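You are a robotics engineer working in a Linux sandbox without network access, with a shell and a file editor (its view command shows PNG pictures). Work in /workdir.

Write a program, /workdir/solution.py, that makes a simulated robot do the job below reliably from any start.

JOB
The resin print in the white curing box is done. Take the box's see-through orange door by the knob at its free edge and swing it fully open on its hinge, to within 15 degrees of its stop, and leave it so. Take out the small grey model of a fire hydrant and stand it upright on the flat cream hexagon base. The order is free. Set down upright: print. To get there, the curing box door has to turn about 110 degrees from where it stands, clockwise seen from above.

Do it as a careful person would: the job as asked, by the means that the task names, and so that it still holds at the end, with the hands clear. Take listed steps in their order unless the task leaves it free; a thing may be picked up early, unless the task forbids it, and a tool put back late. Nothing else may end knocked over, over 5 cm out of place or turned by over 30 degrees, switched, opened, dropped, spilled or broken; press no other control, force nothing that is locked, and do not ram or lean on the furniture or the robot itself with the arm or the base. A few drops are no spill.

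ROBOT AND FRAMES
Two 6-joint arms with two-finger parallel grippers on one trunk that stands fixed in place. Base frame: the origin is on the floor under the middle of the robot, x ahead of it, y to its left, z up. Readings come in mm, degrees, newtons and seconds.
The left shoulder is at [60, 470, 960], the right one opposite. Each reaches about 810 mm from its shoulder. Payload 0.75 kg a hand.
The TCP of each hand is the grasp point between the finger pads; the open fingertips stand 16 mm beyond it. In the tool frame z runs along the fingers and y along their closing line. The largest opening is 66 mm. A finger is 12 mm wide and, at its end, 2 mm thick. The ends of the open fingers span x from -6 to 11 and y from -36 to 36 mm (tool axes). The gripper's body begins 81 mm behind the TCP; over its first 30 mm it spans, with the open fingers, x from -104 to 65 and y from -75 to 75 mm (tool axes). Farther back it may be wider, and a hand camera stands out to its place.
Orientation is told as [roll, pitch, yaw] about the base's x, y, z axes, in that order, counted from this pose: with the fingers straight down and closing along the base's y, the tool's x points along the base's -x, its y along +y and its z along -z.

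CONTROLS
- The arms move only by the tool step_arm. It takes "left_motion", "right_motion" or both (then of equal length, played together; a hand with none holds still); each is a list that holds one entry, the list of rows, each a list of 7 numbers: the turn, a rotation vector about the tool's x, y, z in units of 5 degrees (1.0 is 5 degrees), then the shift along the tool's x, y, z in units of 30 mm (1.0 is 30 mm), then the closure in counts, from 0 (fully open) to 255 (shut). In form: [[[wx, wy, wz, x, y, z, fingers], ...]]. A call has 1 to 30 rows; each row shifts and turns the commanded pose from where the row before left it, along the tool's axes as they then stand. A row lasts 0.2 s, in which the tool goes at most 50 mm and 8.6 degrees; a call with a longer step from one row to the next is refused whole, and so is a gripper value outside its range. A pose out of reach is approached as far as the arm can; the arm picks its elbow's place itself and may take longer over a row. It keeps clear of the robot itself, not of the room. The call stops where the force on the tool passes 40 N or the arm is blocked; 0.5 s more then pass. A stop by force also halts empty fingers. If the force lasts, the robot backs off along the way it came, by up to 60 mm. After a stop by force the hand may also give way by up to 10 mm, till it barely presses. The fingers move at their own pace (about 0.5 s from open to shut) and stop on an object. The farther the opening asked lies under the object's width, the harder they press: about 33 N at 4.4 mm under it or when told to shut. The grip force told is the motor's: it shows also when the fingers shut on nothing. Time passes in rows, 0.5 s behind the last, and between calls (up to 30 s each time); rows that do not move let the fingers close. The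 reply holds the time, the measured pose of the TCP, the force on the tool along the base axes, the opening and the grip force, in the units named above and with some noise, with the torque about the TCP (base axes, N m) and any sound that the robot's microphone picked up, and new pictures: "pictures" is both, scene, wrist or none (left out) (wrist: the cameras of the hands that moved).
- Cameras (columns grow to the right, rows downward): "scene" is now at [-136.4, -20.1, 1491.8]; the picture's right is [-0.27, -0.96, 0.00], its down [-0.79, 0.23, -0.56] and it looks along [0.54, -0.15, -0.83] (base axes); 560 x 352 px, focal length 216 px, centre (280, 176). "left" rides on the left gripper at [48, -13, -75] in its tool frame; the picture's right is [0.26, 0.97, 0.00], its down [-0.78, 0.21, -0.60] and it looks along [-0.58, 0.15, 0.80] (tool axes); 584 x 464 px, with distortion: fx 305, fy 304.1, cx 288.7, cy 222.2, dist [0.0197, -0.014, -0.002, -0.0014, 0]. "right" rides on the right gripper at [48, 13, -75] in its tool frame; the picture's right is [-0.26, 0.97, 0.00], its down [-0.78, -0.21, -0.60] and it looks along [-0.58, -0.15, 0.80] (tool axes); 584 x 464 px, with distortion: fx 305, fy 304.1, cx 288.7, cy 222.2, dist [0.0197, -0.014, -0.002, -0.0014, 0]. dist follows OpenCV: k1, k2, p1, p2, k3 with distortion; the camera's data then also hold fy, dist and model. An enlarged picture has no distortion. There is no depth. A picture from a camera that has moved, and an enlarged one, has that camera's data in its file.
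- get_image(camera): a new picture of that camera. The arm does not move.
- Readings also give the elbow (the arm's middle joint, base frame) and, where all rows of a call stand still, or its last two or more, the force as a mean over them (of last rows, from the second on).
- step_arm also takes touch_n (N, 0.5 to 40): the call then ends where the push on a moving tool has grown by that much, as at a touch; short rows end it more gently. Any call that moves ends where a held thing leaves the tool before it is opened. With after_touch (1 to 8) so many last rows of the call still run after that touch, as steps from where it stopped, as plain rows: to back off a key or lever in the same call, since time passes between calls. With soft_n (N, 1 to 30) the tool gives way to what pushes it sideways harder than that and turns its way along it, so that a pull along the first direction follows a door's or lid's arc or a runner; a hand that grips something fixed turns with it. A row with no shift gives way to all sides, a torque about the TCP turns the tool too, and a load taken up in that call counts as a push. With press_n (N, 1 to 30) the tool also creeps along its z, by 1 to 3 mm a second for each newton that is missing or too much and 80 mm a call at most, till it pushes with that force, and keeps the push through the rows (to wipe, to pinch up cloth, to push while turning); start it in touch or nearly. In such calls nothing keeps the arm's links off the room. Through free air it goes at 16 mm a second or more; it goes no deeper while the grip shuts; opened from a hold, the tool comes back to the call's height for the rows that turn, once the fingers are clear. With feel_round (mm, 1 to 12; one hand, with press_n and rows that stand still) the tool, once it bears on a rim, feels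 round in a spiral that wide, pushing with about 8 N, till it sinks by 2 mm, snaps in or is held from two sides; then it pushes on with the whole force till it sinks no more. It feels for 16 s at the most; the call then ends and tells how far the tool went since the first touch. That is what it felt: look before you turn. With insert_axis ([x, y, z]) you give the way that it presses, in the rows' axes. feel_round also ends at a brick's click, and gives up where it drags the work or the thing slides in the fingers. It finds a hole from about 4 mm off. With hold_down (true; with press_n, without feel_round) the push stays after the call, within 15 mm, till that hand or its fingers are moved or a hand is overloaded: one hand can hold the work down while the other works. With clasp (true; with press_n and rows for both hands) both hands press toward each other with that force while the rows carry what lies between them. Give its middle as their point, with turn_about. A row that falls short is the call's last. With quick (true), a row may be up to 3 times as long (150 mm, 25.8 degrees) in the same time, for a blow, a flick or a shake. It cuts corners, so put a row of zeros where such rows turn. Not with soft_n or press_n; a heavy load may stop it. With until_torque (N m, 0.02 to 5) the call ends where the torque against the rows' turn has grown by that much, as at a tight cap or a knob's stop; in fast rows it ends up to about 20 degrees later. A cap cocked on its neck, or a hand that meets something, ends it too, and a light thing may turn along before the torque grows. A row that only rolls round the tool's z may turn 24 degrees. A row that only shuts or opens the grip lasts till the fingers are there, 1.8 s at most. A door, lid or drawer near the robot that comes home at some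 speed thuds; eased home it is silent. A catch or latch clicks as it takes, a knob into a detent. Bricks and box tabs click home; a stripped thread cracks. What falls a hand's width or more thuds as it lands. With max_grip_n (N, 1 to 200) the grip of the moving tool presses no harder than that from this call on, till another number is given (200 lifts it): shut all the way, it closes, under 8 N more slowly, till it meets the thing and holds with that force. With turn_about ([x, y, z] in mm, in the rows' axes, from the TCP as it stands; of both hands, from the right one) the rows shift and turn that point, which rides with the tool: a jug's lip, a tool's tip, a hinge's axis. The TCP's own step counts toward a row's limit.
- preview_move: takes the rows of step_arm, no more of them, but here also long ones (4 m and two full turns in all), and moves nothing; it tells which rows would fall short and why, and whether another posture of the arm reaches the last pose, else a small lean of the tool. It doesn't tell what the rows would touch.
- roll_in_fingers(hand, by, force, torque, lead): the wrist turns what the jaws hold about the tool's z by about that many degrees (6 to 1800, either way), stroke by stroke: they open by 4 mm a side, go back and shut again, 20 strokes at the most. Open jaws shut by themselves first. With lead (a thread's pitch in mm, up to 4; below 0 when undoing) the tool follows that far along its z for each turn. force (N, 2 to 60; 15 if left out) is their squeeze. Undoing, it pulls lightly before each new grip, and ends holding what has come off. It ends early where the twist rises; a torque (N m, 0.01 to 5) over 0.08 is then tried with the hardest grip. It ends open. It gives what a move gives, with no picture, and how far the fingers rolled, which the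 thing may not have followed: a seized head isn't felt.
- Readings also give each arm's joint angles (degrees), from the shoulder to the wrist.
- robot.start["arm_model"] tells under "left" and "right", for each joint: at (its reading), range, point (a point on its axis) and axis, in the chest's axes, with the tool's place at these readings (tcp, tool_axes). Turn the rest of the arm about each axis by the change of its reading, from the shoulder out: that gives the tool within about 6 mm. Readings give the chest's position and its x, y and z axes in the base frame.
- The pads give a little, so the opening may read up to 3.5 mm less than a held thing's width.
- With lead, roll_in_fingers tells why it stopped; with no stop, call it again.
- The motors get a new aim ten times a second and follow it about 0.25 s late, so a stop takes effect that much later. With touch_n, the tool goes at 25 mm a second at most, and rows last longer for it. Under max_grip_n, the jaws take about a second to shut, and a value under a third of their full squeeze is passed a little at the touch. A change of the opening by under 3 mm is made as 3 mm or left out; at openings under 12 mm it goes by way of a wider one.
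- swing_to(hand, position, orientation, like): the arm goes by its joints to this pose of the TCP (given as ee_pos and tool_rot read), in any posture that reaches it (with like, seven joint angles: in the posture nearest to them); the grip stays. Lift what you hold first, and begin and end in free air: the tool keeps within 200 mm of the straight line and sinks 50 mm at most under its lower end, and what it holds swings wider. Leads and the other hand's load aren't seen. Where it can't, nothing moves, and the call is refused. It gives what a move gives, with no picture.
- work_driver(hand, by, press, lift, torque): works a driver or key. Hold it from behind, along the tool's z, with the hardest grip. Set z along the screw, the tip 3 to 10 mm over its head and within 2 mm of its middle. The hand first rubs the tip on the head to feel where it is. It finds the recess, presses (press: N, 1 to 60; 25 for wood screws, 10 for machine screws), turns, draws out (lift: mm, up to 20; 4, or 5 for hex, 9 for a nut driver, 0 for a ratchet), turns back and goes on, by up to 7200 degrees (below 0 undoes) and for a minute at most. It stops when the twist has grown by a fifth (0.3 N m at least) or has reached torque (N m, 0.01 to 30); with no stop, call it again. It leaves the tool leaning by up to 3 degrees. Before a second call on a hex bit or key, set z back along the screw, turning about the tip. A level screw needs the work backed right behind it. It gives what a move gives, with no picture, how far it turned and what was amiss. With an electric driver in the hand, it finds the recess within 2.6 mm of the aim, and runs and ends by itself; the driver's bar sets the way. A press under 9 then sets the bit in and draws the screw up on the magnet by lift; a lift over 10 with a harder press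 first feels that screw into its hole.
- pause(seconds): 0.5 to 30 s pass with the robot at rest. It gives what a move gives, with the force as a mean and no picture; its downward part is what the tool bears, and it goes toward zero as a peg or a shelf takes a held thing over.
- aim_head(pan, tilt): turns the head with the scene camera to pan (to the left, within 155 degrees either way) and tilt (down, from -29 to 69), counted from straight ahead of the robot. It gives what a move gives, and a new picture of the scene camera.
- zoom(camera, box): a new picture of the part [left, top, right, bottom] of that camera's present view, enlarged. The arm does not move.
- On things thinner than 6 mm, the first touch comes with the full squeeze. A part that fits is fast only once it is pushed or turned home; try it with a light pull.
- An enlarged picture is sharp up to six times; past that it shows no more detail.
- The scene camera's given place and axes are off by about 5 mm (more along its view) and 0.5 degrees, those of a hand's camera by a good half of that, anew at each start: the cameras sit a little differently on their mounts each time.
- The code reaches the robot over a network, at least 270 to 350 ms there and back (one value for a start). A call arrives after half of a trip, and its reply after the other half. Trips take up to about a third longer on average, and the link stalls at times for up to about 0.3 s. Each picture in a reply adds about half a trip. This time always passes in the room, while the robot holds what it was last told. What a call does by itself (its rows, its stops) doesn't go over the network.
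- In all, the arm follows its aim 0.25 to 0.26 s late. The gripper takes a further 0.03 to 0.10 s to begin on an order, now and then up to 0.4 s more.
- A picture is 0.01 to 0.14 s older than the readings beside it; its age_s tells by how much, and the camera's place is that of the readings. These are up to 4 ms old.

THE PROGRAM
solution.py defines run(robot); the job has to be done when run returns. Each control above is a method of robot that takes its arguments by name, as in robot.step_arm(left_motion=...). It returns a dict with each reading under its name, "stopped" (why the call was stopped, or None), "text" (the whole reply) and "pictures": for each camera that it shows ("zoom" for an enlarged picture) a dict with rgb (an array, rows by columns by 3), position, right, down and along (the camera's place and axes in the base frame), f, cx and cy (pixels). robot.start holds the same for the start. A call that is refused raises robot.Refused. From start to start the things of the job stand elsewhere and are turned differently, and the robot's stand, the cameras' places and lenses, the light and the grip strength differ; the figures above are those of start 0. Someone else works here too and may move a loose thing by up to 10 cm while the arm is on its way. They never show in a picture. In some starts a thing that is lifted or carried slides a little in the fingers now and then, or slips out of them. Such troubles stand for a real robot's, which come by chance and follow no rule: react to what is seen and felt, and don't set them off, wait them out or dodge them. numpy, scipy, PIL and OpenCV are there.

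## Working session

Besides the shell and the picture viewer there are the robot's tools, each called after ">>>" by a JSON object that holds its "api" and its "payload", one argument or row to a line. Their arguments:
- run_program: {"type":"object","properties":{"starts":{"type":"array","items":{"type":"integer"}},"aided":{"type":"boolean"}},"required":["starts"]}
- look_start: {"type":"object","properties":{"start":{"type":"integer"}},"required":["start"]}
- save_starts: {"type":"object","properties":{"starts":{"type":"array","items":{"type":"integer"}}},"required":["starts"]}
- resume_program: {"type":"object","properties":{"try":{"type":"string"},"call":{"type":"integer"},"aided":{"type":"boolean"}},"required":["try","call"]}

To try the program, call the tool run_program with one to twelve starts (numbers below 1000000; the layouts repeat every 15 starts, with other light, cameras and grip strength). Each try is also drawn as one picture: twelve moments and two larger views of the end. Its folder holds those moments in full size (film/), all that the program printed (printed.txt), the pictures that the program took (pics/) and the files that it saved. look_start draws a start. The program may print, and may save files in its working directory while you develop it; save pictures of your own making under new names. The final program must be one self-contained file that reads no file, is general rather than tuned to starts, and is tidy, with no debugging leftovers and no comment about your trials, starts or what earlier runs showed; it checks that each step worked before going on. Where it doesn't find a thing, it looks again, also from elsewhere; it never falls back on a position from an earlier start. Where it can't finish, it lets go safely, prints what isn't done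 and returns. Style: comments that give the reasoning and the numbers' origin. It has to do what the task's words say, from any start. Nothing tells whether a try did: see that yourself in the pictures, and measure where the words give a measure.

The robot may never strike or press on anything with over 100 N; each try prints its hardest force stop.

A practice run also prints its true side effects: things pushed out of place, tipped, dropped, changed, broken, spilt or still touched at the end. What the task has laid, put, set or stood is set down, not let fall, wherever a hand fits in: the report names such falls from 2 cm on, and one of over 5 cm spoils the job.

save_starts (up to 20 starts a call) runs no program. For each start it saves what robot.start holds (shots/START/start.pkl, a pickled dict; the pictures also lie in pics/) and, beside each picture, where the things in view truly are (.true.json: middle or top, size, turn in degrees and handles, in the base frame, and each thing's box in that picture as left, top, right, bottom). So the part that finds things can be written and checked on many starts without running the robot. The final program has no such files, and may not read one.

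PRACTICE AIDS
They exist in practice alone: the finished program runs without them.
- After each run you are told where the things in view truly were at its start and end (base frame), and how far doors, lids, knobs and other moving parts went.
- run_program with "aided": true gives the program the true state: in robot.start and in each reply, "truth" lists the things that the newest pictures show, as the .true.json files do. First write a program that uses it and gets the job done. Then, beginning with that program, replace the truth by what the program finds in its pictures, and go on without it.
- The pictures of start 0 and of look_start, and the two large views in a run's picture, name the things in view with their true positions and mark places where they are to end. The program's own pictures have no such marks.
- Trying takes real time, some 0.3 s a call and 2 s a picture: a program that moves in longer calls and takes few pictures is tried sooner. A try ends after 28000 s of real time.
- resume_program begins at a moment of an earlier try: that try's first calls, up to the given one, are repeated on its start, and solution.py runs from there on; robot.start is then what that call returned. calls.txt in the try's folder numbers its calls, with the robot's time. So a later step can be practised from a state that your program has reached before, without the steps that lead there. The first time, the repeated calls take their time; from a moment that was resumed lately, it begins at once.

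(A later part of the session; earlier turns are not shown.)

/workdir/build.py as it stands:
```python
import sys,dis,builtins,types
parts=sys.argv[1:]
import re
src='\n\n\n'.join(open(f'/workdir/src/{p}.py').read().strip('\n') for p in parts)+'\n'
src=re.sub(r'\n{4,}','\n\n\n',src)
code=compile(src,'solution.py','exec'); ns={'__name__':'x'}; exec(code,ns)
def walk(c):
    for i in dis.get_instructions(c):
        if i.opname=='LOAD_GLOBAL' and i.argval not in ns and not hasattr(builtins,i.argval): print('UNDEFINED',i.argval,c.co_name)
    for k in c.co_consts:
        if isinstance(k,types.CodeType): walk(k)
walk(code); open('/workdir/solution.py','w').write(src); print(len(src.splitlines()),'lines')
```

View /workdir/tmp/m.png

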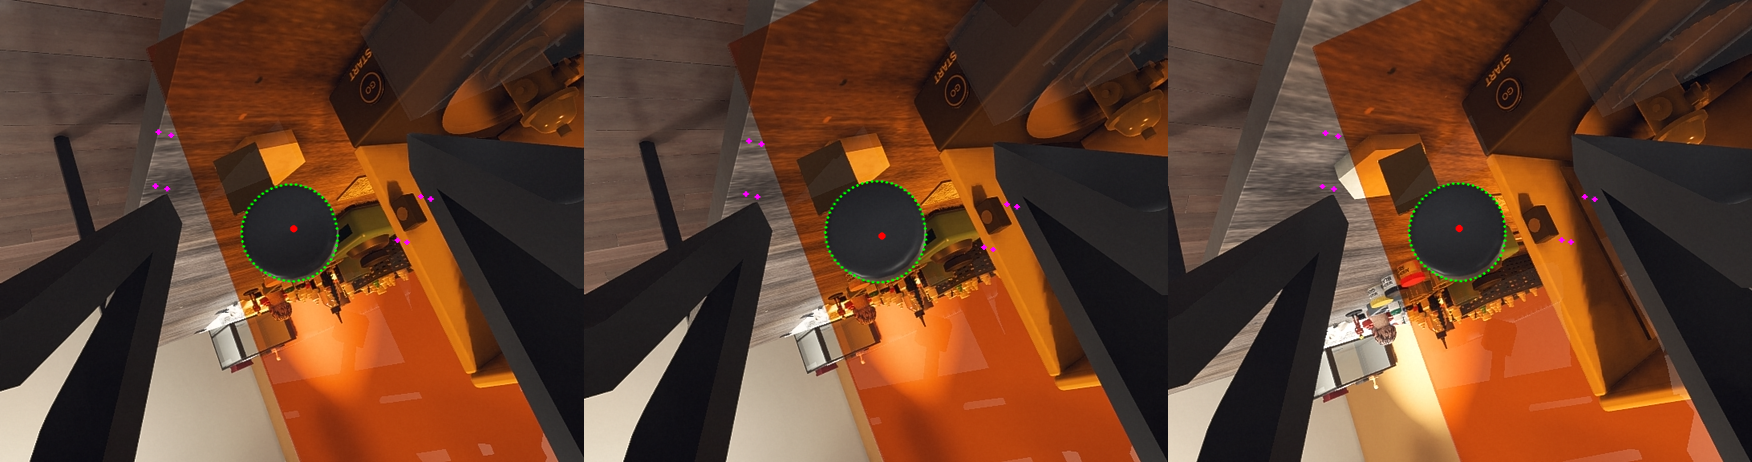

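```bash
cd /workdir && ls src && wc -l src/* && cat b.sh && cat src/a_head* src/b_things* src/c_kin*
```

```text
a_head.py
b_things.py
c_kin.py
d_plan.py
dev.py
dev2.py
e_vis.py
f_find.py
g_arm.py
h_job.py
x1.py
x2.py
x3.py
x4.py
x5.py
   73 src/a_head.py
   40 src/b_things.py
  181 src/c_kin.py
  292 src/d_plan.py
   79 src/dev.py
   26 src/dev2.py
  219 src/e_vis.py
  167 src/f_find.py
  170 src/g_arm.py
  433 src/h_job.py
   57 src/x1.py
   21 src/x2.py
   12 src/x3.py
   14 src/x4.py
   11 src/x5.py
 1795 total
cd /workdir; python build.py a_head b_things c_kin d_plan e_vis f_find g_arm h_job "$@"
"""Open the curing box by its knob and stand the hydrant print on the hexagon base.

The head camera finds the things and checks each result; it is good to about 1 cm. The hands lie
up to 2 cm from where they are read, so every grasp and the setting down are aimed by the hand's
own camera. All things are found by fitting the outline of their known shape to a picture.
Lengths are in mm, angles in degrees, forces in N.
"""
import contextlib
import itertools
from collections import namedtuple

import cv2
import numpy as np
from scipy.ndimage import map_coordinates
from scipy.spatial.transform import Rotation

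X, Y, Z = np.eye(3)


class Trouble(Exception):
    """A step did not work."""


def turn(axis, degrees):
    """Rotation matrix about a unit axis."""
    x, y, z = axis
    k = np.array([[0, -z, y], [z, 0, -x], [-y, x, 0]])
    a = np.radians(degrees)
    return np.eye(3) + np.sin(a) * k + (1 - np.cos(a)) * k @ k


def turn_by(vector):
    return Rotation.from_rotvec(vector, degrees=True).as_matrix()


def turn_of(matrix):
    return Rotation.from_matrix(matrix).as_rotvec(degrees=True)


def wrap(degrees):
    return (degrees + 180) % 360 - 180


def bearing(vector):
    return np.degrees(np.arctan2(vector[1], vector[0]))


def length(vector):
    return np.linalg.norm(vector, axis=-1)


class Pose(namedtuple("Pose", "at axes")):
    """A rigid placement: origin, and axes as columns."""

    def to_world(self, points):
        return self.at + np.asarray(points) @ self.axes.T

    def to_local(self, points):
        return (np.asarray(points) - self.at) @ self.axes

    def shifted(self, by):
        return Pose(self.at + by, self.axes)

    def backed(self, by):
        """Drawn back along its own z: for a tool, along the fingers."""
        return self.shifted(-by * self.axes[:, 2])

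    def times(self, local):
        return Pose(self.to_world(local.at), self.axes @ local.axes)

    def inverse(self):
        return Pose(-self.at @ self.axes, self.axes.T)


# ---------------------------------------------------------------------------------------------
# The things' shapes, measured in enlarged pictures.
# The box's frame stands on the table under its middle; x points in through the door, y to the
# hinge's side. The door's frame has the same axes when shut and stands on the hinge's line.
# ---------------------------------------------------------------------------------------------
BOX_HALF, BOX_HEIGHT = 100.0, 235.0
FLOOR, CEILING, PLATE = 57.0, 228.0, 63.0  # heights of the chamber's floor, roof and turntable
PLATE_RADIUS = 75.0
HINGE = np.array([-104.0, 99.0, 0.0])
KNOB = np.array([-22.0, -177.0, 145.0])  # middle of the knob's head, door frame
DOOR_STOP = 110.0  # from shut, as the job tells
# Blocks as (x from, x to, y from, y to, z from, z to).
BOX_BLOCKS = np.array([
    (-101, 100, -100, 100, 0, FLOOR), (-100, 100, -100, 100, CEILING, BOX_HEIGHT),
    (-98, 100, -99, -92, 0, BOX_HEIGHT), (-98, 100, 92, 99, 0, BOX_HEIGHT),
    (92, 100, -100, 100, 0, BOX_HEIGHT), (-72, 72, -60, 60, 0, PLATE),
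    (-99, -84, -92, -79, 102, 130),  # the catch
    (-104, -100, -72, -48, 21, 45)])  # the start key
DOOR_BLOCKS = np.array([(-2, 2, -205, 0, FLOOR, BOX_HEIGHT), (-27, 0, -188, -166, 134, 156)])
BASE_HEIGHT, BASE_RADIUS = 14.0, 42.0  # the hexagon; its frame stands on the table too
BASE_BLOCKS = np.array([(-21, 21, -36, 36, 0, BASE_HEIGHT), (-38, 38, -18, 18, 0, BASE_HEIGHT)])
# The print's frame stands in the middle of its foot. (radius, height) of foot, barrel, flange,
# dome and nut; three nozzles stand out to a radius of 22 at a height of 27.
PRINT_PROFILES = ([(18, 0), (18, 3.5)], [(12.2, 3.5), (12.2, 37)], [(15, 37), (15, 40)],
                  [(12, 40), (10.6, 46.5), (8, 50), (3, 52)], [(3, 52), (3, 57)])
# The pads take it by the side nozzles: the widest place, so it can slide 8 mm and still be held.
GRIP = Pose(26 * Z, np.eye(3))
# On its side it rests on the foot's rim and a nozzle. Here the foot points along x.
LYING = Pose(17 * Z, turn(Y, -90) @ turn(Z, 180)).times(GRIP.inverse())


def stands(foot):
    """Nearer to upright than to lying."""
    return foot.axes[2, 2] > 0.7


def door_pose(box, angle):
    return box.times(Pose(HINGE, turn(Z, -angle)))


# ---------------------------------------------------------------------------------------------
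# The arm's kinematics, from robot.start["arm_model"]. Joints: waist, shoulder, elbow, forearm
# roll, wrist pitch, wrist roll, all counted as on the right arm.
# ---------------------------------------------------------------------------------------------
SHOULDER = {"left": np.array([60.0, 470.0, 960.0]), "right": np.array([60.0, -470.0, 960.0])}
JOINT_SIGNS = {"left": np.array([-1, 1, 1, -1, 1, -1]), "right": np.ones(6)}
UPPER_ARM, UPPER_ARM_LEAN, FOREARM, HAND = 305.85, 11.23, 300.0, 199.7
FINGERS_AHEAD = np.array([[0.0, 0, 1], [0, 1, 0], [-1, 0, 0]])  # tool axes, pointing along x
FINGERS_DOWN = np.diag([-1.0, 1, -1])  # tool axes at a reading of [0, 0, 0]
# Plans keep 6 to 10 degrees inside the joints' ranges, which leaves room to correct by sight. The
# elbow stays well bent: on a stretched arm friction alone reads nearly as a 40 N force stop.
JOINTS_LOW = np.array([-165, -95, 38, -165, -96, -165])
JOINTS_HIGH = np.array([165, 64, 168, 165, 117, 165])
WRIST_BEND = 6  # a straighter wrist has to spin its forearm for small turns of the hand
PINCH = -4  # how far a plan may go past these limits where nothing else serves
TRAVEL_HEIGHT = 1270  # a wrist this high keeps the hand, 216 mm long, over a box on a table


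def hand_axes(heading, tilt, roll=0.0):
    """Fingers point along heading and tilt down; at roll 0 the hand's camera is underneath."""
    return turn(Z, heading) @ turn(Y, tilt) @ FINGERS_AHEAD @ turn(Z, roll)


def forward(side, q):
    """The tool's pose, the wrist and the elbow."""
    plane = turn(Z, q[0])
    elbow = SHOULDER[side] + plane @ turn(Y, q[1] + UPPER_ARM_LEAN) @ Z * UPPER_ARM
    forearm = plane @ turn(Y, q[1] + q[2] - 90)
    wrist = elbow + forearm[:, 0] * FOREARM
    axes = forearm @ turn(X, q[3]) @ turn(Y, q[4]) @ turn(X, q[5]) @ FINGERS_AHEAD
    return Pose(wrist + axes[:, 2] * HAND, axes), wrist, elbow


def arm_joints(side, wrist):
    """Waist, shoulder and elbow for a place of the wrist; out of reach, the arm is stretched."""
    w = wrist - SHOULDER[side]
    d = length(w)
    rise = np.degrees(np.arcsin(w[2] / d))
    upper, fore = (np.degrees(np.arccos(np.clip((a * a + d * d - b * b) / (2 * a * d), -1, 1)))
                   for a, b in ((UPPER_ARM, FOREARM), (FOREARM, UPPER_ARM)))
    return np.array([bearing(w), 90 - rise - upper - UPPER_ARM_LEAN, upper + fore + UPPER_ARM_LEAN])


def postures(side, pose):
    """The two sets of joints for a pose: with the wrist bent one way and the other."""
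    arm = arm_joints(side, pose.at - pose.axes[:, 2] * HAND)
    m = (turn(Z, arm[0]) @ turn(Y, arm[1] + arm[2] - 90)).T @ pose.axes @ FINGERS_AHEAD.T
    a, b, c = np.degrees([np.arctan2(m[1, 0], -m[2, 0]), np.arccos(np.clip(m[0, 0], -1, 1)),
                          np.arctan2(m[0, 1], m[0, 2])])
    return np.r_[arm, a, b, c], np.r_[arm, wrap(a + 180), -b, wrap(c + 180)]


def joint_path(side, poses, q):
    """Joints along the poses, going on from q. Like the arm itself, it keeps the wrist bent the
    same way and makes no jump: the rolls may leave their range."""
    path = []
    for pose in poses:
        q = q + wrap(postures(side, pose)[int(q[4] < 0)] - q)
        path.append(q)
    return path


def line(a, b, step=10.0):
    """Poses on the straight way from a to b, without a; a degree counts as 5.5 mm."""
    spin = turn_of(a.axes.T @ b.axes)
    n = int(max(length(b.at - a.at), 5.5 * length(spin)) / step) + 1
    return [Pose(a.at + (b.at - a.at) * k / n, a.axes @ turn_by(spin * k / n))
            for k in range(1, n + 1)]


def joint_line(a, b, step=2.5):
    """The same between two sets of joints; 2.5 degrees are about 25 mm on a long arm."""
    return list(np.linspace(a, b, int(np.abs(b - a).max() / step) + 2)[1:])


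def raised(side, q):
    """The same joints with the wrist lifted to travel height, drawn in as far as that needs."""
    out = forward(side, q)[1] - SHOULDER[side]
    out[:2] *= min(1.0, 450 / length(out[:2]))
    out[2] = TRAVEL_HEIGHT - SHOULDER[side][2]
    return np.r_[arm_joints(side, SHOULDER[side] + out), q[3:]]


def parked(side, q):
    """The same wrist joints with the arm drawn in before its shoulder, out of the head's view."""
    wrist = np.array([280.0, SHOULDER[side][1], TRAVEL_HEIGHT])
    return np.r_[arm_joints(side, wrist), q[3:]]


def joint_room(path):
    """Degrees left to the nearest planning limit along a path. The elbow counts half, as it turns
    twice as far as the shoulder when the arm stretches; a wrist too straight counts more."""
    q = np.array(path)
    bend = np.abs(q[:, 4]).min() - WRIST_BEND
    over_low = (q - JOINTS_LOW) / [1, 1, 2, 1, 1, 1]
    return min(over_low.min(), (JOINTS_HIGH - q).min(), bend, 1.5 * bend)


# ---------------------------------------------------------------------------------------------
# Clearance between the arm and the things.
# ---------------------------------------------------------------------------------------------
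def block_points(block, spacing=10.0):
    """Points on the faces of a block."""
    ends = np.reshape(block, (3, 2))
    sides = [np.linspace(a, b, int(np.ceil((b - a) / spacing)) + 1) for a, b in ends]
    points = np.array(list(itertools.product(*sides)))
    return points[(points[..., None] == ends).any((1, 2))]


# The open hand in the tool's frame, measured in side views of it. The fingers' ends are kept
# apart, as they have to come close to what they take.
HAND_POINTS = np.concatenate([block_points(block) for block in (
    (-27, 27, 38, 62, -72, -42), (-27, 27, -62, -38, -72, -42),  # roots of the fingers
    (-17, 17, 35, 48, -42, -20), (-17, 17, -48, -35, -42, -20),  # their middles
    (-20, 20, -75, 75, -96, -72),  # rail
    (20, 65, -25, 25, -92, -68),  # hand camera
    (-36, 27, -28, 28, -128, -96),  # motor
    (-85, -36, -22, 22, -134, -104), (-108, -85, -22, 22, -120, -94))])  # mount on the far side
FINGER_ENDS = np.concatenate([block_points((-6, 11, y, y, -10, 16)) for y in (-36, 36)])
# The link before the wrist roll, from the wrist on. Its motor stands out on one side, and whether
# that side is under the box's roof depends on the roll.
LINK_POINTS = np.concatenate([block_points(block) for block in (
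    (-25, 20, -27, 27, -15, 72), (-44, 12, -15, 15, 40, 72))])
# At ten places from the wrist to the elbow, and eight more on to the shoulder.
ARM_RADII = np.array([30, 40] + [45] * 8 + [25] * 8)
# The slab that the arms stand on, and the post that bears the head, with 2 cm to spare.
TRUNK = np.array([(-400, 180, -700, 700, 0, 835), (-250, -100, -60, 60, 0, 1600)])
ORIGIN = Pose(np.zeros(3), np.eye(3))


def obstacles(box, angle, base=None):
    """(frame, blocks) of all that the arm could meet: table, trunk, box, door and base."""
    table = np.array([(-2000, 2000, -2000, 2000, -50, 0)])
    things = [(ORIGIN.shifted(box.at), table), (ORIGIN, TRUNK), (box, BOX_BLOCKS),
              (door_pose(box, angle), DOOR_BLOCKS)]
    return things + ([(base, BASE_BLOCKS)] if base else [])


def distance(points, things, radii=0.0):
    """From the nearest of the points, or of balls round them, to the nearest block."""
    nearest = np.inf
    for frame, blocks in things:
        p = frame.to_local(points)[:, None]
        outside = np.maximum(np.maximum(blocks[:, 0::2] - p, p - blocks[:, 1::2]), 0)
        nearest = min(nearest, (length(outside).min(1) - radii).min())
    return nearest


def clearance(side, path, things, with_ends=True):
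    """The least distance of hand and arm from the things along a path of joints."""
    points = np.r_[HAND_POINTS, FINGER_ENDS] if with_ends else HAND_POINTS
    hand, arm = [], []
    for q in path:
        tool, wrist, elbow = forward(side, q)
        link = Pose(wrist, tool.axes @ turn(Z, -q[5]))
        hand += [tool.to_world(points), link.to_world(LINK_POINTS)]
        arm += [np.linspace(wrist, elbow, 10), np.linspace(elbow, SHOULDER[side], 10)[1:-1]]
    return min(distance(np.concatenate(hand), things),
               distance(np.concatenate(arm), things, np.tile(ARM_RADII, len(path))))


def way_up(side, q):
    """Sparse joints from q to the parked posture, for checking the way that Arm.park takes."""
    high = raised(side, q)
    return joint_line(q, high) + joint_line(high, parked(side, q), 8)


def way_clear(side, q, things):
    """The shortest retreat from q after which the way up is free, else the one with most room:
    back along the fingers, or at last level towards the shoulder."""
    tool, options = forward(side, q)[0], []
    ends = [tool.backed(back).shifted(up * Z) for back, up in (
        (0, 0), (50, 0), (100, 0), (50, 100), (100, 100), (150, 0), (150, 100))]
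    for end in ends + [tool.shifted(turn(Z, q[0]) @ [-120, 0, 0])]:
        path = joint_path(side, line(tool, end, 20), q)
        if joint_room(path) > min(joint_room([q]), 0) - 5:
            options.append((clearance(side, path[3:] + way_up(side, path[-1]), things), path))
            if options[-1][0] > 25:
                break
    return max(options[::-1], key=lambda option: option[0])[1]
```

```bash
cd /workdir && cat src/g_arm*
```

```text
# ---------------------------------------------------------------------------------------------
# Moving.
# ---------------------------------------------------------------------------------------------
STRETCHED = 48  # an elbow angle; the arm is straight at 11
FAST = 44  # a row's length in free air: under the 50 mm and, at 5.5 mm each, 8.6 degrees allowed


def usual_lag(q):
    """Reading less command of each joint after rising (row 0) and after falling (row 1). The
    shoulder's friction and sag grow with the arm's reach; all were measured in free moves."""
    reach = length((forward("right", q)[1] - SHOULDER["right"])[:2])
    return np.array([[-0.2, 0.0015 * reach - 0.9, -0.15, -0.25, -0.1, -0.25],
                     [0.2, 0.0065 * reach - 0.8, 0.8, 0.25, 0.4, 0.25]])


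def unhurried(path):
    """The path without its first joints, in steps that the arm can take: 10 degrees of the
    forearm's roll, and on a stretched arm, where friction reads as 30 N or more and speed adds
    to it, 1.5 degrees of the elbow."""
    for a, b in zip(path, path[1:]):
        elbow = abs(b[2] - a[2]) / 1.5 if min(a[2], b[2]) < STRETCHED else 0
        yield from np.linspace(a, b, int(max(elbow, abs(b[3] - a[3]) / 10)) + 2)[1:]


class Arm:
    """One arm. Friction leaves each joint behind its command, on the side that it came from, by
    up to 3 degrees (3 cm at the tool). That lag is added to the commands and learnt further from
    every free move, which brings the reading to within about 3 mm."""

    def __init__(self, robot, side):
        self.robot, self.side, self.reply = robot, side, robot.start
        self.command = self.tool
        self.closure = 0
        self.extra_lag = np.zeros((2, 6))

    def reading(self, name):
        return np.array(self.reply[f"{self.side}_{name}"], float)

    @property
    def tool(self):
        axes = Rotation.from_euler("xyz", self.reading("tool_rot"), degrees=True).as_matrix()
        return Pose(self.reading("ee_pos"), axes @ FINGERS_DOWN)

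    @property
    def joints(self):
        told = np.delete(self.reading("joint angles"), 2) * JOINT_SIGNS[self.side]
        return joint_path(self.side, [self.tool], told)[0]

    @property
    def lag(self):
        """Reading less command of each joint, cut to what friction and sag can account for."""
        lag = self.joints - joint_path(self.side, [self.command], self.joints)[0]
        limit = np.array([1.5, 4, 3, 0.7, 0.7, 0.7])
        return np.clip(lag, -limit, limit)

    @property
    def holds(self):
        """Knob and print are at least 20 mm wide, and the pads give by 3.5."""
        return bool(self.closure) and self.reading("opening") > 14

    def play(self, rows):
        motion = [np.array(rows, float).tolist()]
        self.reply = self.robot.step_arm(**{f"{self.side}_motion": motion})

    def follow(self, path, row=25.0, free=True, trust=1.0, resumptions=3):
        """Go through these joints in rows of at most so many mm. Free: it touches nothing.
        Trust is the share of a change in lag that is allowed for."""
        q, first_lag, recent = self.joints, self.lag, np.zeros(6)
        commands, aims, lag = [self.command], [q], first_lag
        for goal in unhurried([q, *path]):
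            # A joint that is to move by under 0.2 degrees gets only a part of its lag.
            share = np.minimum(np.abs(goal - q) / 0.2, 1)
            expected = usual_lag(goal) + self.extra_lag
            full_lag = trust * np.where(goal > q, *expected) + (1 - trust) * first_lag
            lag = lag + share * (full_lag - lag)
            commands += line(commands[-1], forward(self.side, goal - lag)[0], row)
            aims += [goal] * (len(commands) - len(aims))
            recent, q = 0.7 * recent + goal - q, goal
        rows = [[*(turn_of(a.axes.T @ b.axes) / 5), *(a.to_local(b.at) / 30), self.closure]
                for a, b in zip(commands, commands[1:] + commands[-1:])]
        for done in range(0, len(rows), 30):  # a call takes 30 rows
            self.play(rows[done:done + 30])
            self.command = commands[min(done + 30, len(commands) - 1)]
            reached = np.argmin(length((np.array(aims) - self.joints) * [1, 1, 1, 0.1, 1, 0.1]))
            if self.reply["stopped"]:
                # After a stop the motors just bear the arm's weight where it is.
                self.command = forward(self.side, self.joints - expected.mean(0))[0]
                # Drawing in a stretched arm, friction alone can trip the force stop; and a thing
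                # that has only slid in the fingers is still held.
                slid = "left the tool" in self.reply["stopped"] and self.holds
                if resumptions and (slid or self.joints[2] < min(STRETCHED, q[2] + 2)):
                    return self.follow(aims[reached:], row, free, trust, resumptions - 1)
                raise Trouble(f"the {self.side} arm {self.reply['stopped']}")
            if "out of reach" in self.reply["text"]:  # such a row ends the call
                self.command = commands[reached]
                if length(forward(self.side, q)[0].at - self.tool.at) > 10:
                    raise Trouble(f"the {self.side} arm fell short")
                return
        if free and trust == 1 and q[2] > STRETCHED:
            self.extra_lag += 0.5 * (self.lag - expected) * [recent > 0.4, recent < -0.4]

    def move(self, *stations, step=12.0, **options):
        """Straight lines through the stations, at step mm a row."""
        poses = [self.tool]
        for station in stations:
            poses += line(poses[-1], station, step)
        self.follow(joint_path(self.side, poses[1:], self.joints), **options)

    def settle(self, pose, within=3.0):
        """A move that is made once more if it ends too far off."""
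        self.move(pose, step=8.0)
        if length(self.tool.at - pose.at) > within:
            self.move(pose, step=8.0)

    def creep_up(self, pose):
        """A small rise, which the shoulder's lag could make threefold: approached from below."""
        for _ in range(6):
            self.move(pose, trust=0.55)
            if self.tool.at[2] > pose.at[2] - 2:
                return

    def grip(self, closure):
        """Shut (255) or open (0) the fingers; gives their opening."""
        self.closure = closure
        self.play([[0, 0, 0, 0, 0, 0, closure]] * 2)
        return float(self.reading("opening"))

    def park(self, things=()):
        """Clear of the things, then up, then home."""
        if np.abs(self.joints - parked(self.side, self.joints)).max() < 3:
            return
        path = way_clear(self.side, self.joints, things)
        high = raised(self.side, path[-1])
        home = parked(self.side, high)
        self.follow(path + joint_line(path[-1], high) + joint_line(high, home, 4), row=FAST)

    def swing(self, q):
        """By the joints: the only way to bend the wrist over to its other side."""
        pose = forward(self.side, q)[0]
        angles = Rotation.from_matrix(pose.axes @ FINGERS_DOWN).as_euler("xyz", degrees=True)
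        self.reply = self.robot.swing_to(
            hand=self.side, position=pose.at.tolist(), orientation=angles.tolist(),
            like=np.insert(q * JOINT_SIGNS[self.side], 2, 0).tolist())
        self.command = pose

    def set_out(self, q, things):
        """From the parked posture to q, the way that it would leave. The wrist is set first, far
        from everything, because swing_to takes a way of its own."""
        path = way_clear(self.side, q, things)[::-1]
        home, high = parked(self.side, path[0]), raised(self.side, path[0])
        try:
            self.swing(home)
        except self.robot.Refused:  # too wide a way; on a straight wrist the rolls make none
            for bent in (self.joints, home):
                self.swing(np.r_[bent[:4], np.copysign(WRIST_BEND, bent[4]), bent[5]])
            self.swing(home)
        if np.abs(self.joints - home).max() > 15:
            raise Trouble(f"the {self.side} arm did not take the planned posture")
        down = joint_line(home, high, 4) + joint_line(high, path[0])
        self.follow(down + path[1:] + [q], row=FAST)

    def go(self, q, things):
        """To q the short way if that is free, else by way of the parked posture."""
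        path = joint_line(self.joints, q)
        if joint_room(path) > -3 and clearance(self.side, path[::2], things) > 20:
            self.follow(path, row=30)
        else:
            self.park(things)
            self.set_out(q, things)
```

```bash
cd /workdir && cat src/h_job*
```

```text
# ---------------------------------------------------------------------------------------------
# The job.
# ---------------------------------------------------------------------------------------------
TABLE = 760.0  # a work table's usual height; the box's size in the picture then tells the true one
DOOR_AIM = DOOR_STOP - 4  # short of the stop, against which the hand would drag the loose box
DOOR_ENOUGH = DOOR_STOP - 11  # the job allows 15 degrees, and the measure is good to about 3
OFF_CENTRE = 19.0  # up to this its foot, 36 wide, is all on the hexagon, 73 across the flats
KNOB_GRIPS = 6  # two are needed; a door that has not yielded to six is left as it is
MOST_PULL = 70.0  # the box's middle follows its corner by under half, and may end 50 mm off
ROUNDS = 9  # two do the job and check it; a slip costs up to three more


def first(results):
    """The first of them that is not None, or None."""
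    return next(filter(None, results), None)


def top_of(base):
    """Its top with x ahead: which corner of the hexagon points where is of no matter."""
    return Pose(base.to_world(BASE_HEIGHT * Z), base.axes @ turn(Z, -bearing(base.axes[:, 0])))


class Job:
    """What is known of the things, and the steps of the job."""

    def __init__(self, robot):
        self.robot = robot
        self.arms = {side: Arm(robot, side) for side in SHOULDER}
        self.side = "right"  # of the arm that fetches the print
        self.lenses = {name: View.of(picture) for name, picture in robot.start["pictures"].items()}
        self.mounts = {side: arm.tool.inverse().times(self.lenses[side].camera)
                       for side, arm in self.arms.items()}
        self.box = self.base = None  # as the head sees them
        self.chamber = None  # the box as the taking hand last saw it
        self.way_back = []  # stations in the box's frame, while that hand is inside
        self.angle = 0.0  # of the door
        self.knob_grips, self.pulled = 0, 0.0
        self.held = None  # the print's pose in the tool's frame
        self.standing = False

    def work(self):
        """Look at how things stand and do what is missing; True if nothing is left to try."""
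        self.clear_hands()
        self.survey()
        self.open_door()
        self.find_base()
        if self.check_standing():
            return True
        self.take_print()
        if can_stand(self.held):
            self.set_down()
        return False

    def clear_hands(self):
        """From any state: put down what is held, let go, back off and park. The print is tried
        only once, so that a second call lets it go where it is."""
        held, self.held = self.held, None
        if held:
            self.leave_box()
            if self.taker.holds:
                self.release(self.carry_aside(held))
        for arm in self.arms.values():
            if arm.closure:
                arm.grip(0)
                if not (held or self.way_back):
                    arm.move(arm.tool.backed(KNOB_STANDOFF))
        self.leave_box()
        for arm in self.arms.values():
            arm.park(obstacles(self.box, self.angle) if self.box else ())

    @property
    def taker(self):
        return self.arms[self.side]

    def felt(self, pose):
        """What the head has seen, as the taking hand would read it: by how it reads the box."""
        return pose.shifted(self.chamber.to_world(PLATE * Z) - self.box.to_world(PLATE * Z))

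    @property
    def things(self):
        return obstacles(self.chamber, self.angle, self.felt(self.base))

    # --- Looking ---

    def look(self, camera, point, half_height):
        """An enlarged picture round a point. It is sharper and better exposed than a plain one."""
        lens = self.lenses[camera]
        if camera in self.arms:
            lens.camera = self.arms[camera].tool.times(self.mounts[camera])
        half = lens.size * min(half_height / max(lens.pixel_size(point), 1e-3) / lens.size[1], 0.5)
        middle = np.clip(lens.project(point), half, lens.size - half)
        window = np.round(np.r_[middle - half, middle + half]).astype(int).tolist()
        return View.of(self.robot.zoom(camera=camera, box=window)["pictures"]["zoom"])

    def look_past_hand(self, point, half_height, *more):
        """The taking hand's picture, with its fingers, their load and more parts left out."""
        parts = map(self.taker.tool.to_world, hand_parts(self.taker.reading("opening"), self.held))
        return self.look(self.side, point, half_height).without([*parts, *more])

    def view_from(self, poses):
        self.taker.go(plan_view(self.side, poses, self.things), self.things)

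    def sweep(self):
        """Wide views of the table, each with its middle, which lies amid what the arms reach:
        straight ahead first, then to the sides."""
        for pan in (0, -30, 30, -60, 60):
            reply = self.robot.aim_head(pan=pan, tilt=44)
            self.lenses["scene"] = View.of(reply["pictures"]["scene"])
            middle = turn(Z, pan) @ [570, -80, self.box.at[2] if self.box else TABLE]
            yield self.look("scene", middle + 70 * Z, 330), middle

    def survey(self):
        """The box and its door. Where the door's edges do not show, the angle stays as it was:
        0 from the orange face by which the box is found, later as the hand has felt it."""
        self.box = self.box or first(find_box(view, middle, 300) for view, middle in self.sweep())
        if self.box is None:
            raise Trouble("the curing box is not to be seen")
        for half_height, reach in ((230, 30), (300, 120)):
            view = self.look("scene", self.box.to_world([-100, 20, 130]), half_height)
            self.box = refind_box(view, self.box, reach) or self.box
            angle = find_door(view, self.box)
            if angle is not None:
                self.angle = max(angle, 0.0)
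                return

    def find_base(self):
        """A sighting in a wide view counts once an enlarged one bears it out."""
        for view, middle in self.sweep():
            rough = find_base(view, middle, 380, 5, 0)
            base = rough and find_base(self.look("scene", rough.at, 90), rough.at, 30, 5, 0)
            if base:
                self.base = base
                return
        if self.base is None:
            raise Trouble("the hexagon base is not to be seen")

    def check_standing(self):
        """Whether the head sees the print upright and wholly on the base."""
        top = top_of(self.base)
        foot = find_print(self.look("scene", top.at + 20 * Z, 90), top, 20)
        self.standing = bool(foot) and length(top.to_local(foot.at)[:2]) < OFF_CENTRE
        return self.standing

    # --- The door ---

    def open_door(self):
        """No one grip suits the whole arc, so the knob is taken anew about halfway."""
        while self.angle < DOOR_ENOUGH and self.knob_grips < KNOB_GRIPS:
            self.knob_grips += 1
            aim = min(DOOR_AIM, door_room(self.box))
            goals = (52, 40, 30) if self.angle < 20 else (aim, aim - 4, self.angle + 25)
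            swing = first(plan_swing(self.box, self.angle, min(goal, aim)) for goal in goals)
            if swing is None:
                raise Trouble("no hand reaches the knob")
            arm = self.arms[swing.side]
            arm.set_out(swing.joints, obstacles(self.box, self.angle))
            self.take_knob(arm, swing)
            self.swing_door(arm, swing)
            if aim < DOOR_ENOUGH + 3:
                self.draw_box(arm, DOOR_AIM - aim)
            self.clear_hands()
            self.survey()

    def take_knob(self, arm, swing):
        """Towards it with a look before each step, till it lies between the pads; then grip."""
        grip = knob_grip(self.box, self.angle, swing.tilt, swing.twist)
        knob = Pose(grip.at, door_pose(self.box, self.angle).axes)
        for back in (25, 0, 0, 0):
            knob = (find_knob(self.look(arm.side, knob.at, 55), knob, 40)
                    or find_knob(self.look(arm.side, knob.at, 90), knob, 70))
            if knob is None:
                raise Trouble("the hand does not see the knob")
            if length(knob.at - arm.tool.at) < 4:
                break
            arm.move(Pose(knob.at, grip.axes).backed(back))
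        if not 14 < arm.grip(255) < 25:  # the head is 22 mm wide, and the pads give by 3.5
            raise Trouble("the fingers missed the knob")

    def swing_door(self, arm, swing):
        """Along the arc in short parts. Each starts from where the door has drawn the soft arm,
        so no strain builds up that could shift the box."""
        def grip(angle):
            return knob_grip(self.box, angle, swing.tilt, swing.twist)

        misreading = arm.tool.at - grip(self.angle).at
        for _ in range(8):
            knob = self.box.to_local(arm.tool.at - misreading) - HINGE
            self.angle = wrap(bearing(KNOB) - bearing(knob))
            left = swing.goal - self.angle
            if left < 3:
                break
            off = arm.tool.at - grip(self.angle).at
            part = np.linspace(0, left / np.ceil(left / 20), 7)[1:]
            arc = [grip(self.angle + more).shifted(off) for more in part]
            arm.follow(joint_path(arm.side, arc, arm.joints), free=False)
            if arm.reading("opening") < 8:
                raise Trouble("the knob slipped out")

    def draw_box(self, arm, missing):
        """The door would meet the trunk so many degrees early. A pull along the door draws the
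        box's corner away and turns it; by the box's size, a millimetre frees 0.4 degrees
        or more."""
        pull = min(missing / 0.4, 40, MOST_PULL - self.pulled)
        self.pulled += pull
        along = door_pose(self.box, self.angle).axes @ (KNOB * [1, 1, 0])
        arm.move(arm.tool.shifted(pull * along / length(along)), step=3.0, free=False)

    # --- Taking the print ---

    def take_print(self):
        """Ends with the print in the fingers, clear of the box."""
        self.side = choose_taker(self.box, self.angle)
        self.chamber = self.box
        if not (self.take_from_box() or self.take_from_table()):
            raise Trouble("the print is not to be seen")

    def peek(self):
        """The print in the box, from up to three places."""
        for left in (-10, 25, -50):
            self.view_from(peek_poses(self.chamber, left))
            view = self.look(self.side, self.chamber.to_world([-10, 0, PLATE + 15]), 110)
            box = find_chamber(view, self.chamber, 25, 5)
            if box:
                self.chamber = box
                foot = find_print(view, Pose(box.to_world(PLATE * Z), box.axes), 65)
                if foot:
                    return foot
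        return None

    def take_from_box(self):
        """False if the print is not in there."""
        for _ in range(4):
            foot = self.peek()
            if foot is None:
                return False
            plan = plan_reach(self.side, self.chamber, self.angle, foot)
            if plan is None:
                raise Trouble("the hand does not fit in where the print stands")
            grip, outside = plan
            self.taker.go(outside, self.things)
            if self.reach_in(self.chamber.to_local(foot.at), grip):
                self.bring_out()
                return True
            print("The print is not where it stood; backing out to look again.")
            self.leave_box()
        raise Trouble("the print could not be taken")

    def reach_in(self, planned, grip):
        """In by short steps with a look after each, and grip; False if the print has moved."""
        arm, spot = self.taker, planned
        stations = way_out(ORIGIN, grip.shifted(planned))
        steps = through(stations[:1:-1], 45)[1:] + [stations[0]] * 2
        self.way_back = stations[2:]
        for step in [None] + steps:
            if step:
                aim = self.chamber.times(step.shifted(spot - planned))
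                arm.settle(within_reach(self.side, aim))
            view = self.look(self.side, self.chamber.to_world(spot + [-15, 0, 10]), 80)
            box = self.chamber = find_chamber(view, self.chamber, 8, 2) or self.chamber
            foot = find_print(view, Pose(box.to_world(spot), box.axes), 0)
            if foot:
                spot = box.to_local(foot.at)
            if length(spot - planned) > 8 or not foot and view.shows(box.to_world(spot + 45 * Z)):
                return False
        if length((box.to_local(arm.tool.at) - spot)[:2]) > 14:  # the fingertips reach 16 to 19
            raise Trouble("the fingers do not get to the print")
        self.grip_print(Pose(box.to_world(spot), box.axes))
        return True

    def grip_print(self, foot):
        """The print is hard resin and takes the full squeeze."""
        self.taker.grip(255)
        if not self.taker.holds:
            raise Trouble("the fingers missed the print")
        held = self.taker.tool.inverse().times(foot)
        self.held = held.shifted(-held.to_world(GRIP.at)[1] * Y)  # the pads have centred it
        self.check_hold()

    def bring_out(self):
        stations = way_out(self.chamber, self.taker.tool)
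        self.taker.creep_up(stations[1])
        self.taker.move(*stations[2:], step=8.0)
        self.way_back = []
        self.check_hold()

    def leave_box(self):
        """Back along the stations that the hand has passed on its way in."""
        if self.way_back:
            depth = self.chamber.to_local(self.taker.tool.at)[0]
            *inside, outside = self.way_back
            stations = [pose for pose in inside if pose.at[0] < depth] + [outside]
            self.taker.move(*map(self.chamber.times, stations), step=8.0)
            self.way_back = []

    def check_hold(self):
        """The print may have slid in the fingers; its place in them is measured anew."""
        arm = self.taker
        if not arm.holds:
            raise Trouble("the print has slipped out")
        guess = arm.tool.times(self.held)
        seen = find_held(self.look(self.side, guess.to_world(35 * Z), 42), guess, arm.tool)
        if seen:
            self.held = arm.tool.inverse().times(seen)

    # --- Taking it off the table ---

    def take_from_table(self):
        """Search from the box to the base, then nearer the table's edge; False if not found."""
        box, base = self.felt(self.box), self.felt(self.base)
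        way = np.linspace(box.to_world([STRIP + 15, 10, 0]), base.at, 3)
        for spot in [*way, *(way - 50 * box.axes[:, 0])]:
            self.view_from(overlook_poses(self.side, spot))
            view = self.look_past_hand(spot, 130, self.chamber.to_world(BOX_SHAPE[-1][0]))
            foot = find_loose(view, Pose(spot, self.chamber.axes))
            foot = foot and self.see_closely(foot, 20, 55)
            if foot and self.pick_up(foot):
                return True
        return False

    def see_closely(self, foot, reach, half_height):
        return refind_loose(self.look(self.side, foot.to_world(GRIP.at), half_height), foot, reach)

    def pick_up(self, foot):
        """Down to it with a look before each step, grip and lift; False if it has moved."""
        arm = self.taker
        # The base is low and light: it is kept clear of only where there is a choice.
        plan = first(plan_pick(self.side, foot, self.things[:end]) for end in (None, -1))
        if plan is None:
            raise Trouble("the hand does not fit in where the print has come to rest")
        grip, standoff = plan
        planned = foot.to_world(GRIP.at)
        arm.go(standoff, self.things)
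        for back, reach in ((50, 25), (20, 12), (0, 10), (0, 10)):
            seen = self.see_closely(foot, reach, 45 + reach)
            if seen is None and back > 0:
                arm.move(grip.backed(PICK_STANDOFF))
                return False
            foot = seen or foot
            aim = grip.shifted(foot.to_world(GRIP.at) - planned).backed(back)
            arm.settle(within_reach(self.side, aim))
        self.grip_print(foot)
        arm.move(arm.tool.shifted(35 * Z), step=8.0)
        if can_stand(self.held) and not stands(foot):
            self.carry_aside(self.held)
        self.check_hold()
        return True

    def carry_aside(self, held):
        """To over a free spot, or else stay; gives the tool's pose for resting the print there."""
        arm, box = self.taker, self.felt(self.box)
        missing = box.at[2] + 55 - arm.tool.at[2]  # to hang clear of the table and the base
        if missing > 5:
            arm.move(arm.tool.shifted(missing * Z), step=8.0)
        plan = plan_aside(self.side, box, held, arm.joints, self.things)
        if plan is None:
            return resting_pose(np.r_[arm.tool.at[:2], box.at[2]], arm.tool.axes, held)
        arm.follow(plan[1], row=20)
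        return plan[0]

    # --- Setting it down ---

    def approach_base(self, base):
        """Carry the print to beside the base; (the base as the hand sees it there, attitude)."""
        arm = self.taker
        for _ in range(3):
            held = self.held
            plan = plan_carry(self.side, self.chamber, self.angle, top_of(base), held, arm.joints)
            if plan is None:
                raise Trouble("the hand does not reach the base")
            attitude, way = plan
            arm.follow(way, row=20)
            self.check_hold()
            view = self.look_past_hand(base.at, 130)
            seen = find_base(view, base.at, 130, 20, 3)
            if seen is None:
                arm.move(arm.tool.shifted(50 * Z))  # for a wider view
                view = self.look_past_hand(base.at, 170)
                seen = find_base(view, base.at, 150, 20, 3)
                if seen is None:
                    raise Trouble("the hand does not see the base")
            # The rest of the plan holds if little has changed; four corners tell the distance.
            same = length(seen.at - base.at) < 40 and length(self.held.at - held.at) < 8
            base = seen
            if same and view.shows(base.to_world(BASE_TOP)).sum() >= 4:
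                break
        return base, attitude

    def set_down(self):
        """Over the base, a last look from 14 mm up, and down."""
        arm, base = self.taker, self.felt(self.base)
        for _ in range(2):  # unseen under the print, it has by then been seen twice from beside
            base, attitude = self.approach_base(base)
            arm.move(setting_pose(top_of(base), self.held, *attitude).shifted(CARRY * Z))
            arm.settle(setting_pose(top_of(base), self.held, *attitude).shifted(14 * Z))
            self.check_hold()
            under = find_base_under(self.look_past_hand(top_of(base).at, 70), base)
            if under:
                base = base.shifted((under.at - base.at) * [1, 1, 0])
                break
        self.release(setting_pose(top_of(base), self.held, *attitude))

    def release(self, end):
        """Down to end and on in short steps till the hand stays behind; let go and back off."""
        arm = self.taker
        arm.move(end.shifted(10 * Z), step=8.0)
        with contextlib.suppress(Trouble):  # a stop is a touch as well
            for depth in range(2, 21, 3):
                arm.move(end.shifted(-depth * Z), step=4.0, free=False)
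                if arm.tool.at[2] - end.at[2] + depth > 2:
                    break
        arm.grip(0)
        self.held = None
        arm.move(arm.tool.backed(60), step=8.0)


def run(robot):
    job = Job(robot)
    for _ in range(ROUNDS):
        try:
            if job.work():
                break
        except (Trouble, robot.Refused) as trouble:
            print(f"Trouble: {trouble}.")
    for _ in range(3):
        with contextlib.suppress(Trouble, robot.Refused):
            job.clear_hands()
            break
    print("The door is open." if job.angle >= DOOR_ENOUGH else
          f"Not done: the door is open by only about {job.angle:.0f} degrees.")
    print("The print stands on the base." if job.standing else
          "Not done: the print has not been seen standing on the base.")
```

```bash
cd /workdir && cat build.py; cat src/dev.py; cat src/x3.py; cat src/x5.py; cat ev2.sh; ls runs | tail -20
```

```text
import sys,dis,builtins,types
parts=sys.argv[1:]
import re
src='\n\n\n'.join(open(f'/workdir/src/{p}.py').read().strip('\n') for p in parts)+'\n'
src=re.sub(r'\n{4,}','\n\n\n',src)
code=compile(src,'solution.py','exec'); ns={'__name__':'x'}; exec(code,ns)
def walk(c):
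    for i in dis.get_instructions(c):
        if i.opname=='LOAD_GLOBAL' and i.argval not in ns and not hasattr(builtins,i.argval): print('UNDEFINED',i.argval,c.co_name)
    for k in c.co_consts:
        if isinstance(k,types.CodeType): walk(k)
walk(code); open('/workdir/solution.py','w').write(src); print(len(src.splitlines()),'lines')

# ======================= development only =======================
import pickle, traceback, sys, time
np.set_printoptions(precision=1, suppress=True, linewidth=200)
LOG=[]; TRUTH={}; LAST={}; Q=[]; NC=[0]
def P(*a): OUT.write(' '.join(map(str,a))+'\n'); OUT.flush()
OUT=open('dev.txt','w')
class Rec:
    def __init__(s,robot):
        s._r=robot; s.start=robot.start; s.Refused=robot.Refused; s._note(robot.start)
    def _note(s,r):
        for o in r.get('truth',[]) or []:
            old=TRUTH.get(o['name']); TRUTH[o['name']]=o
            if 'curing box' in TRUTH and o['name'] in ('curing box','bare hexagon base') or 'hydrant' in o['name']:
                if old is None or length(np.subtract(old['centre'],o['centre']))>3 or old.get('tilt')!=o.get('tilt'):
                    b=TRUTH.get('curing box'); loc=b and Pose(np.array([*b['centre'][:2],760.]),turn(Z,b['yaw'])).to_local(o['centre'])
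                    P('   TRUE',o['name'][:12],o['centre'],loc,'tilt',o.get('tilt'),'yaw',o.get('yaw'))
    def __getattr__(s,name):
        f=getattr(s._r,name)
        def g(**kw):
            r=f(**kw); s._note(r); NC[0]+=1
            if name=='zoom':
                LOG.append(dict(tag=sys._getframe(2).f_code.co_name,n=NC[0],cam=kw['camera'],pic=dict(r['pictures']['zoom']),truth=dict(TRUTH),now=r.get('truth'),arms=dict(LAST),calls=[]))
            elif 'time_s' in r: LAST.update({k:v for k,v in r.items() if k not in('pictures','truth','text')})
            if r.get('stopped'): P('   STOPPED',name,r['stopped'])
            for l in r['text'].splitlines():
                if name in('step_arm','swing_to','pause') and ('reach' in l or not l.startswith(('left','right','time_s','chest','head','stop'))): P('   TEXT',l[:200])
            return r
        return g
_follow=Arm.follow
def follow(self,path,**kw):
    try: _follow(self,path,**kw)
    finally:
        g=forward(self.side,path[-1])[0]
        P(f"  {self.side[0]} #{NC[0]} t={self.reply['time_s']}",self.tool.at,'err',self.tool.at-g.at,turn_of(self.tool.axes@g.axes.T),'F',np.round(self.reading('wrist_force')).astype(int),'q',np.round(self.joints).astype(int),'op',self.reading('opening'))
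Arm.follow=follow
_swing=Arm.swing
def swing(self,q):
    q0=self.joints
    try: _swing(self,q)
    except Exception as e: P('   REFUSED',e); raise
    finally: P('  swing',self.side,np.round(q0),np.round(q),np.round(self.joints))
Arm.swing=swing
_best_of=best_of
def best_of(fits,least):
    fits=list(fits); Q[:]=sorted([round(float(f.quality),2) for f in fits])[::-1][:3]; return _best_of(fits,least)
def plain(x): return ('pose',x.at,x.axes) if isinstance(x,Pose) else x
def traced(name):
    f=globals()[name]
    def g(view,*a):
        r=f(view,*a); LOG[-1]['calls'].append((name,[plain(x) for x in a],plain(r),list(Q)))
        g0=a[0]
        if not isinstance(r,Pose): d=r
        elif isinstance(g0,Pose): d=f"{r.at} moved {r.at-g0.at} {turn_of(r.axes@g0.axes.T)}"
        else: d=f"{r.at} moved {r.at-g0} up {np.degrees(r.axes[:2,2])}"
        if isinstance(r,Pose) and 'loose' in name: d+=f" centre {r.to_world(28*Z)} axis {r.axes[:,2]*100}"
        P(f'[{len(LOG)-1}]',name,Q,d); return r
    globals()[name]=g
for n in [n for n in list(globals()) if n.startswith(('find_','refind_'))]: traced(n)
def att(p): z=p.axes[:,2]; return f"{p.at} head {bearing(z):.0f} tilt {-np.degrees(np.arcsin(z[2])):.0f} camtop {p.axes[2,0]>0}"
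def short(name,r,a):
    if not r: return r
    if name=='plan_carry': return r[0]
    if name=='plan_pick': return att(r[0])+f" foot towards {bearing(-a[1].axes[:,2]):.0f} stands {stands(a[1])} q {np.round(r[1])}"
    if name=='plan_aside': return att(r[0])+f" foot towards {bearing(-r[0].times(a[2]).axes[:,2]):.0f} q {np.round(r[1][-1])}"
    if name=='plan_reach': return att(r[0])+f' q {np.round(r[1])}'
    return str(r).split('array')[0][:150]
def shown(name):
    f=globals()[name]
    def g(*a):
        t=time.process_time(); r=f(*a); P(name,short(name,r,a),round(time.process_time()-t,1)); return r
    globals()[name]=g
for n in [n for n in list(globals()) if n.startswith('plan_') and n!='plan_view']: shown(n)
_run=run
_print=print
def print(*a): P('PRINT',*a); _print(*a)
def run(robot):
    try: _run(Rec(robot))
    finally: pickle.dump(LOG,open('log.pkl','wb'))
def run(robot):
  robot=Rec(robot)
  try:
    arms={s:Arm(robot,s) for s in SHOULDER}
    for a in arms.values(): a.park()
    robot.aim_head(pan=0,tilt=44)
    look(robot,'scene',np.array([560,-50,830.]),330,'wide')
    box=tbox()
    look(robot,'scene',box.to_world([-70,20,120]),230,'box')
    look(robot,'scene',np.array(TRUTH['bare hexagon base']['centre']),90,'base')
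  finally:
    pickle.dump(LOG,open('log.pkl','wb'))

def run(robot):
    arm=Arm(robot,'right'); arm.park()
    def pose(d): 
        ax=hand_axes(22,27,180); return Pose(SHOULDER['right']+turn(Z,10)@[d,0,60]+ax[:,2]*HAND,ax)
    q=max(postures('right',pose(520)),key=lambda q:joint_room([q]))
    arm.set_out(q)
    for d,s in ((560,8),(596,8),(592,1),(586,1),(578,1.5),(568,2),(550,3),(520,4),(580,8),(565,8),(545,8)):
        try: arm.move(pose(d),step=s)
        except Trouble as t: print(str(t)[:60])
        print(d,s,np.round(arm.joints)[1:3],round(length(arm.reading('wrist_force'))),arm.tool.at-pose(d).at)
for r in "$@"; do echo "== $r"; grep -hE "TEXT|STOPPED|PRINT|plan_reach|plan_pick|plan_aside|find_base_under|None" $r/dev.txt | grep -v "find_print.*None" | sed 's/, array.*//' | cut -c1-140 | head -${N:-14}; done
024_start31
024_start32
024_start33
024_start34
024_start35
024_start36
024_start37
024_start38
024_start39
024_start40
024_start41
025_start43
028_start43
029_start103
029_start43
030_start35
030_start37
030_start38
030_start39
031_start35
```

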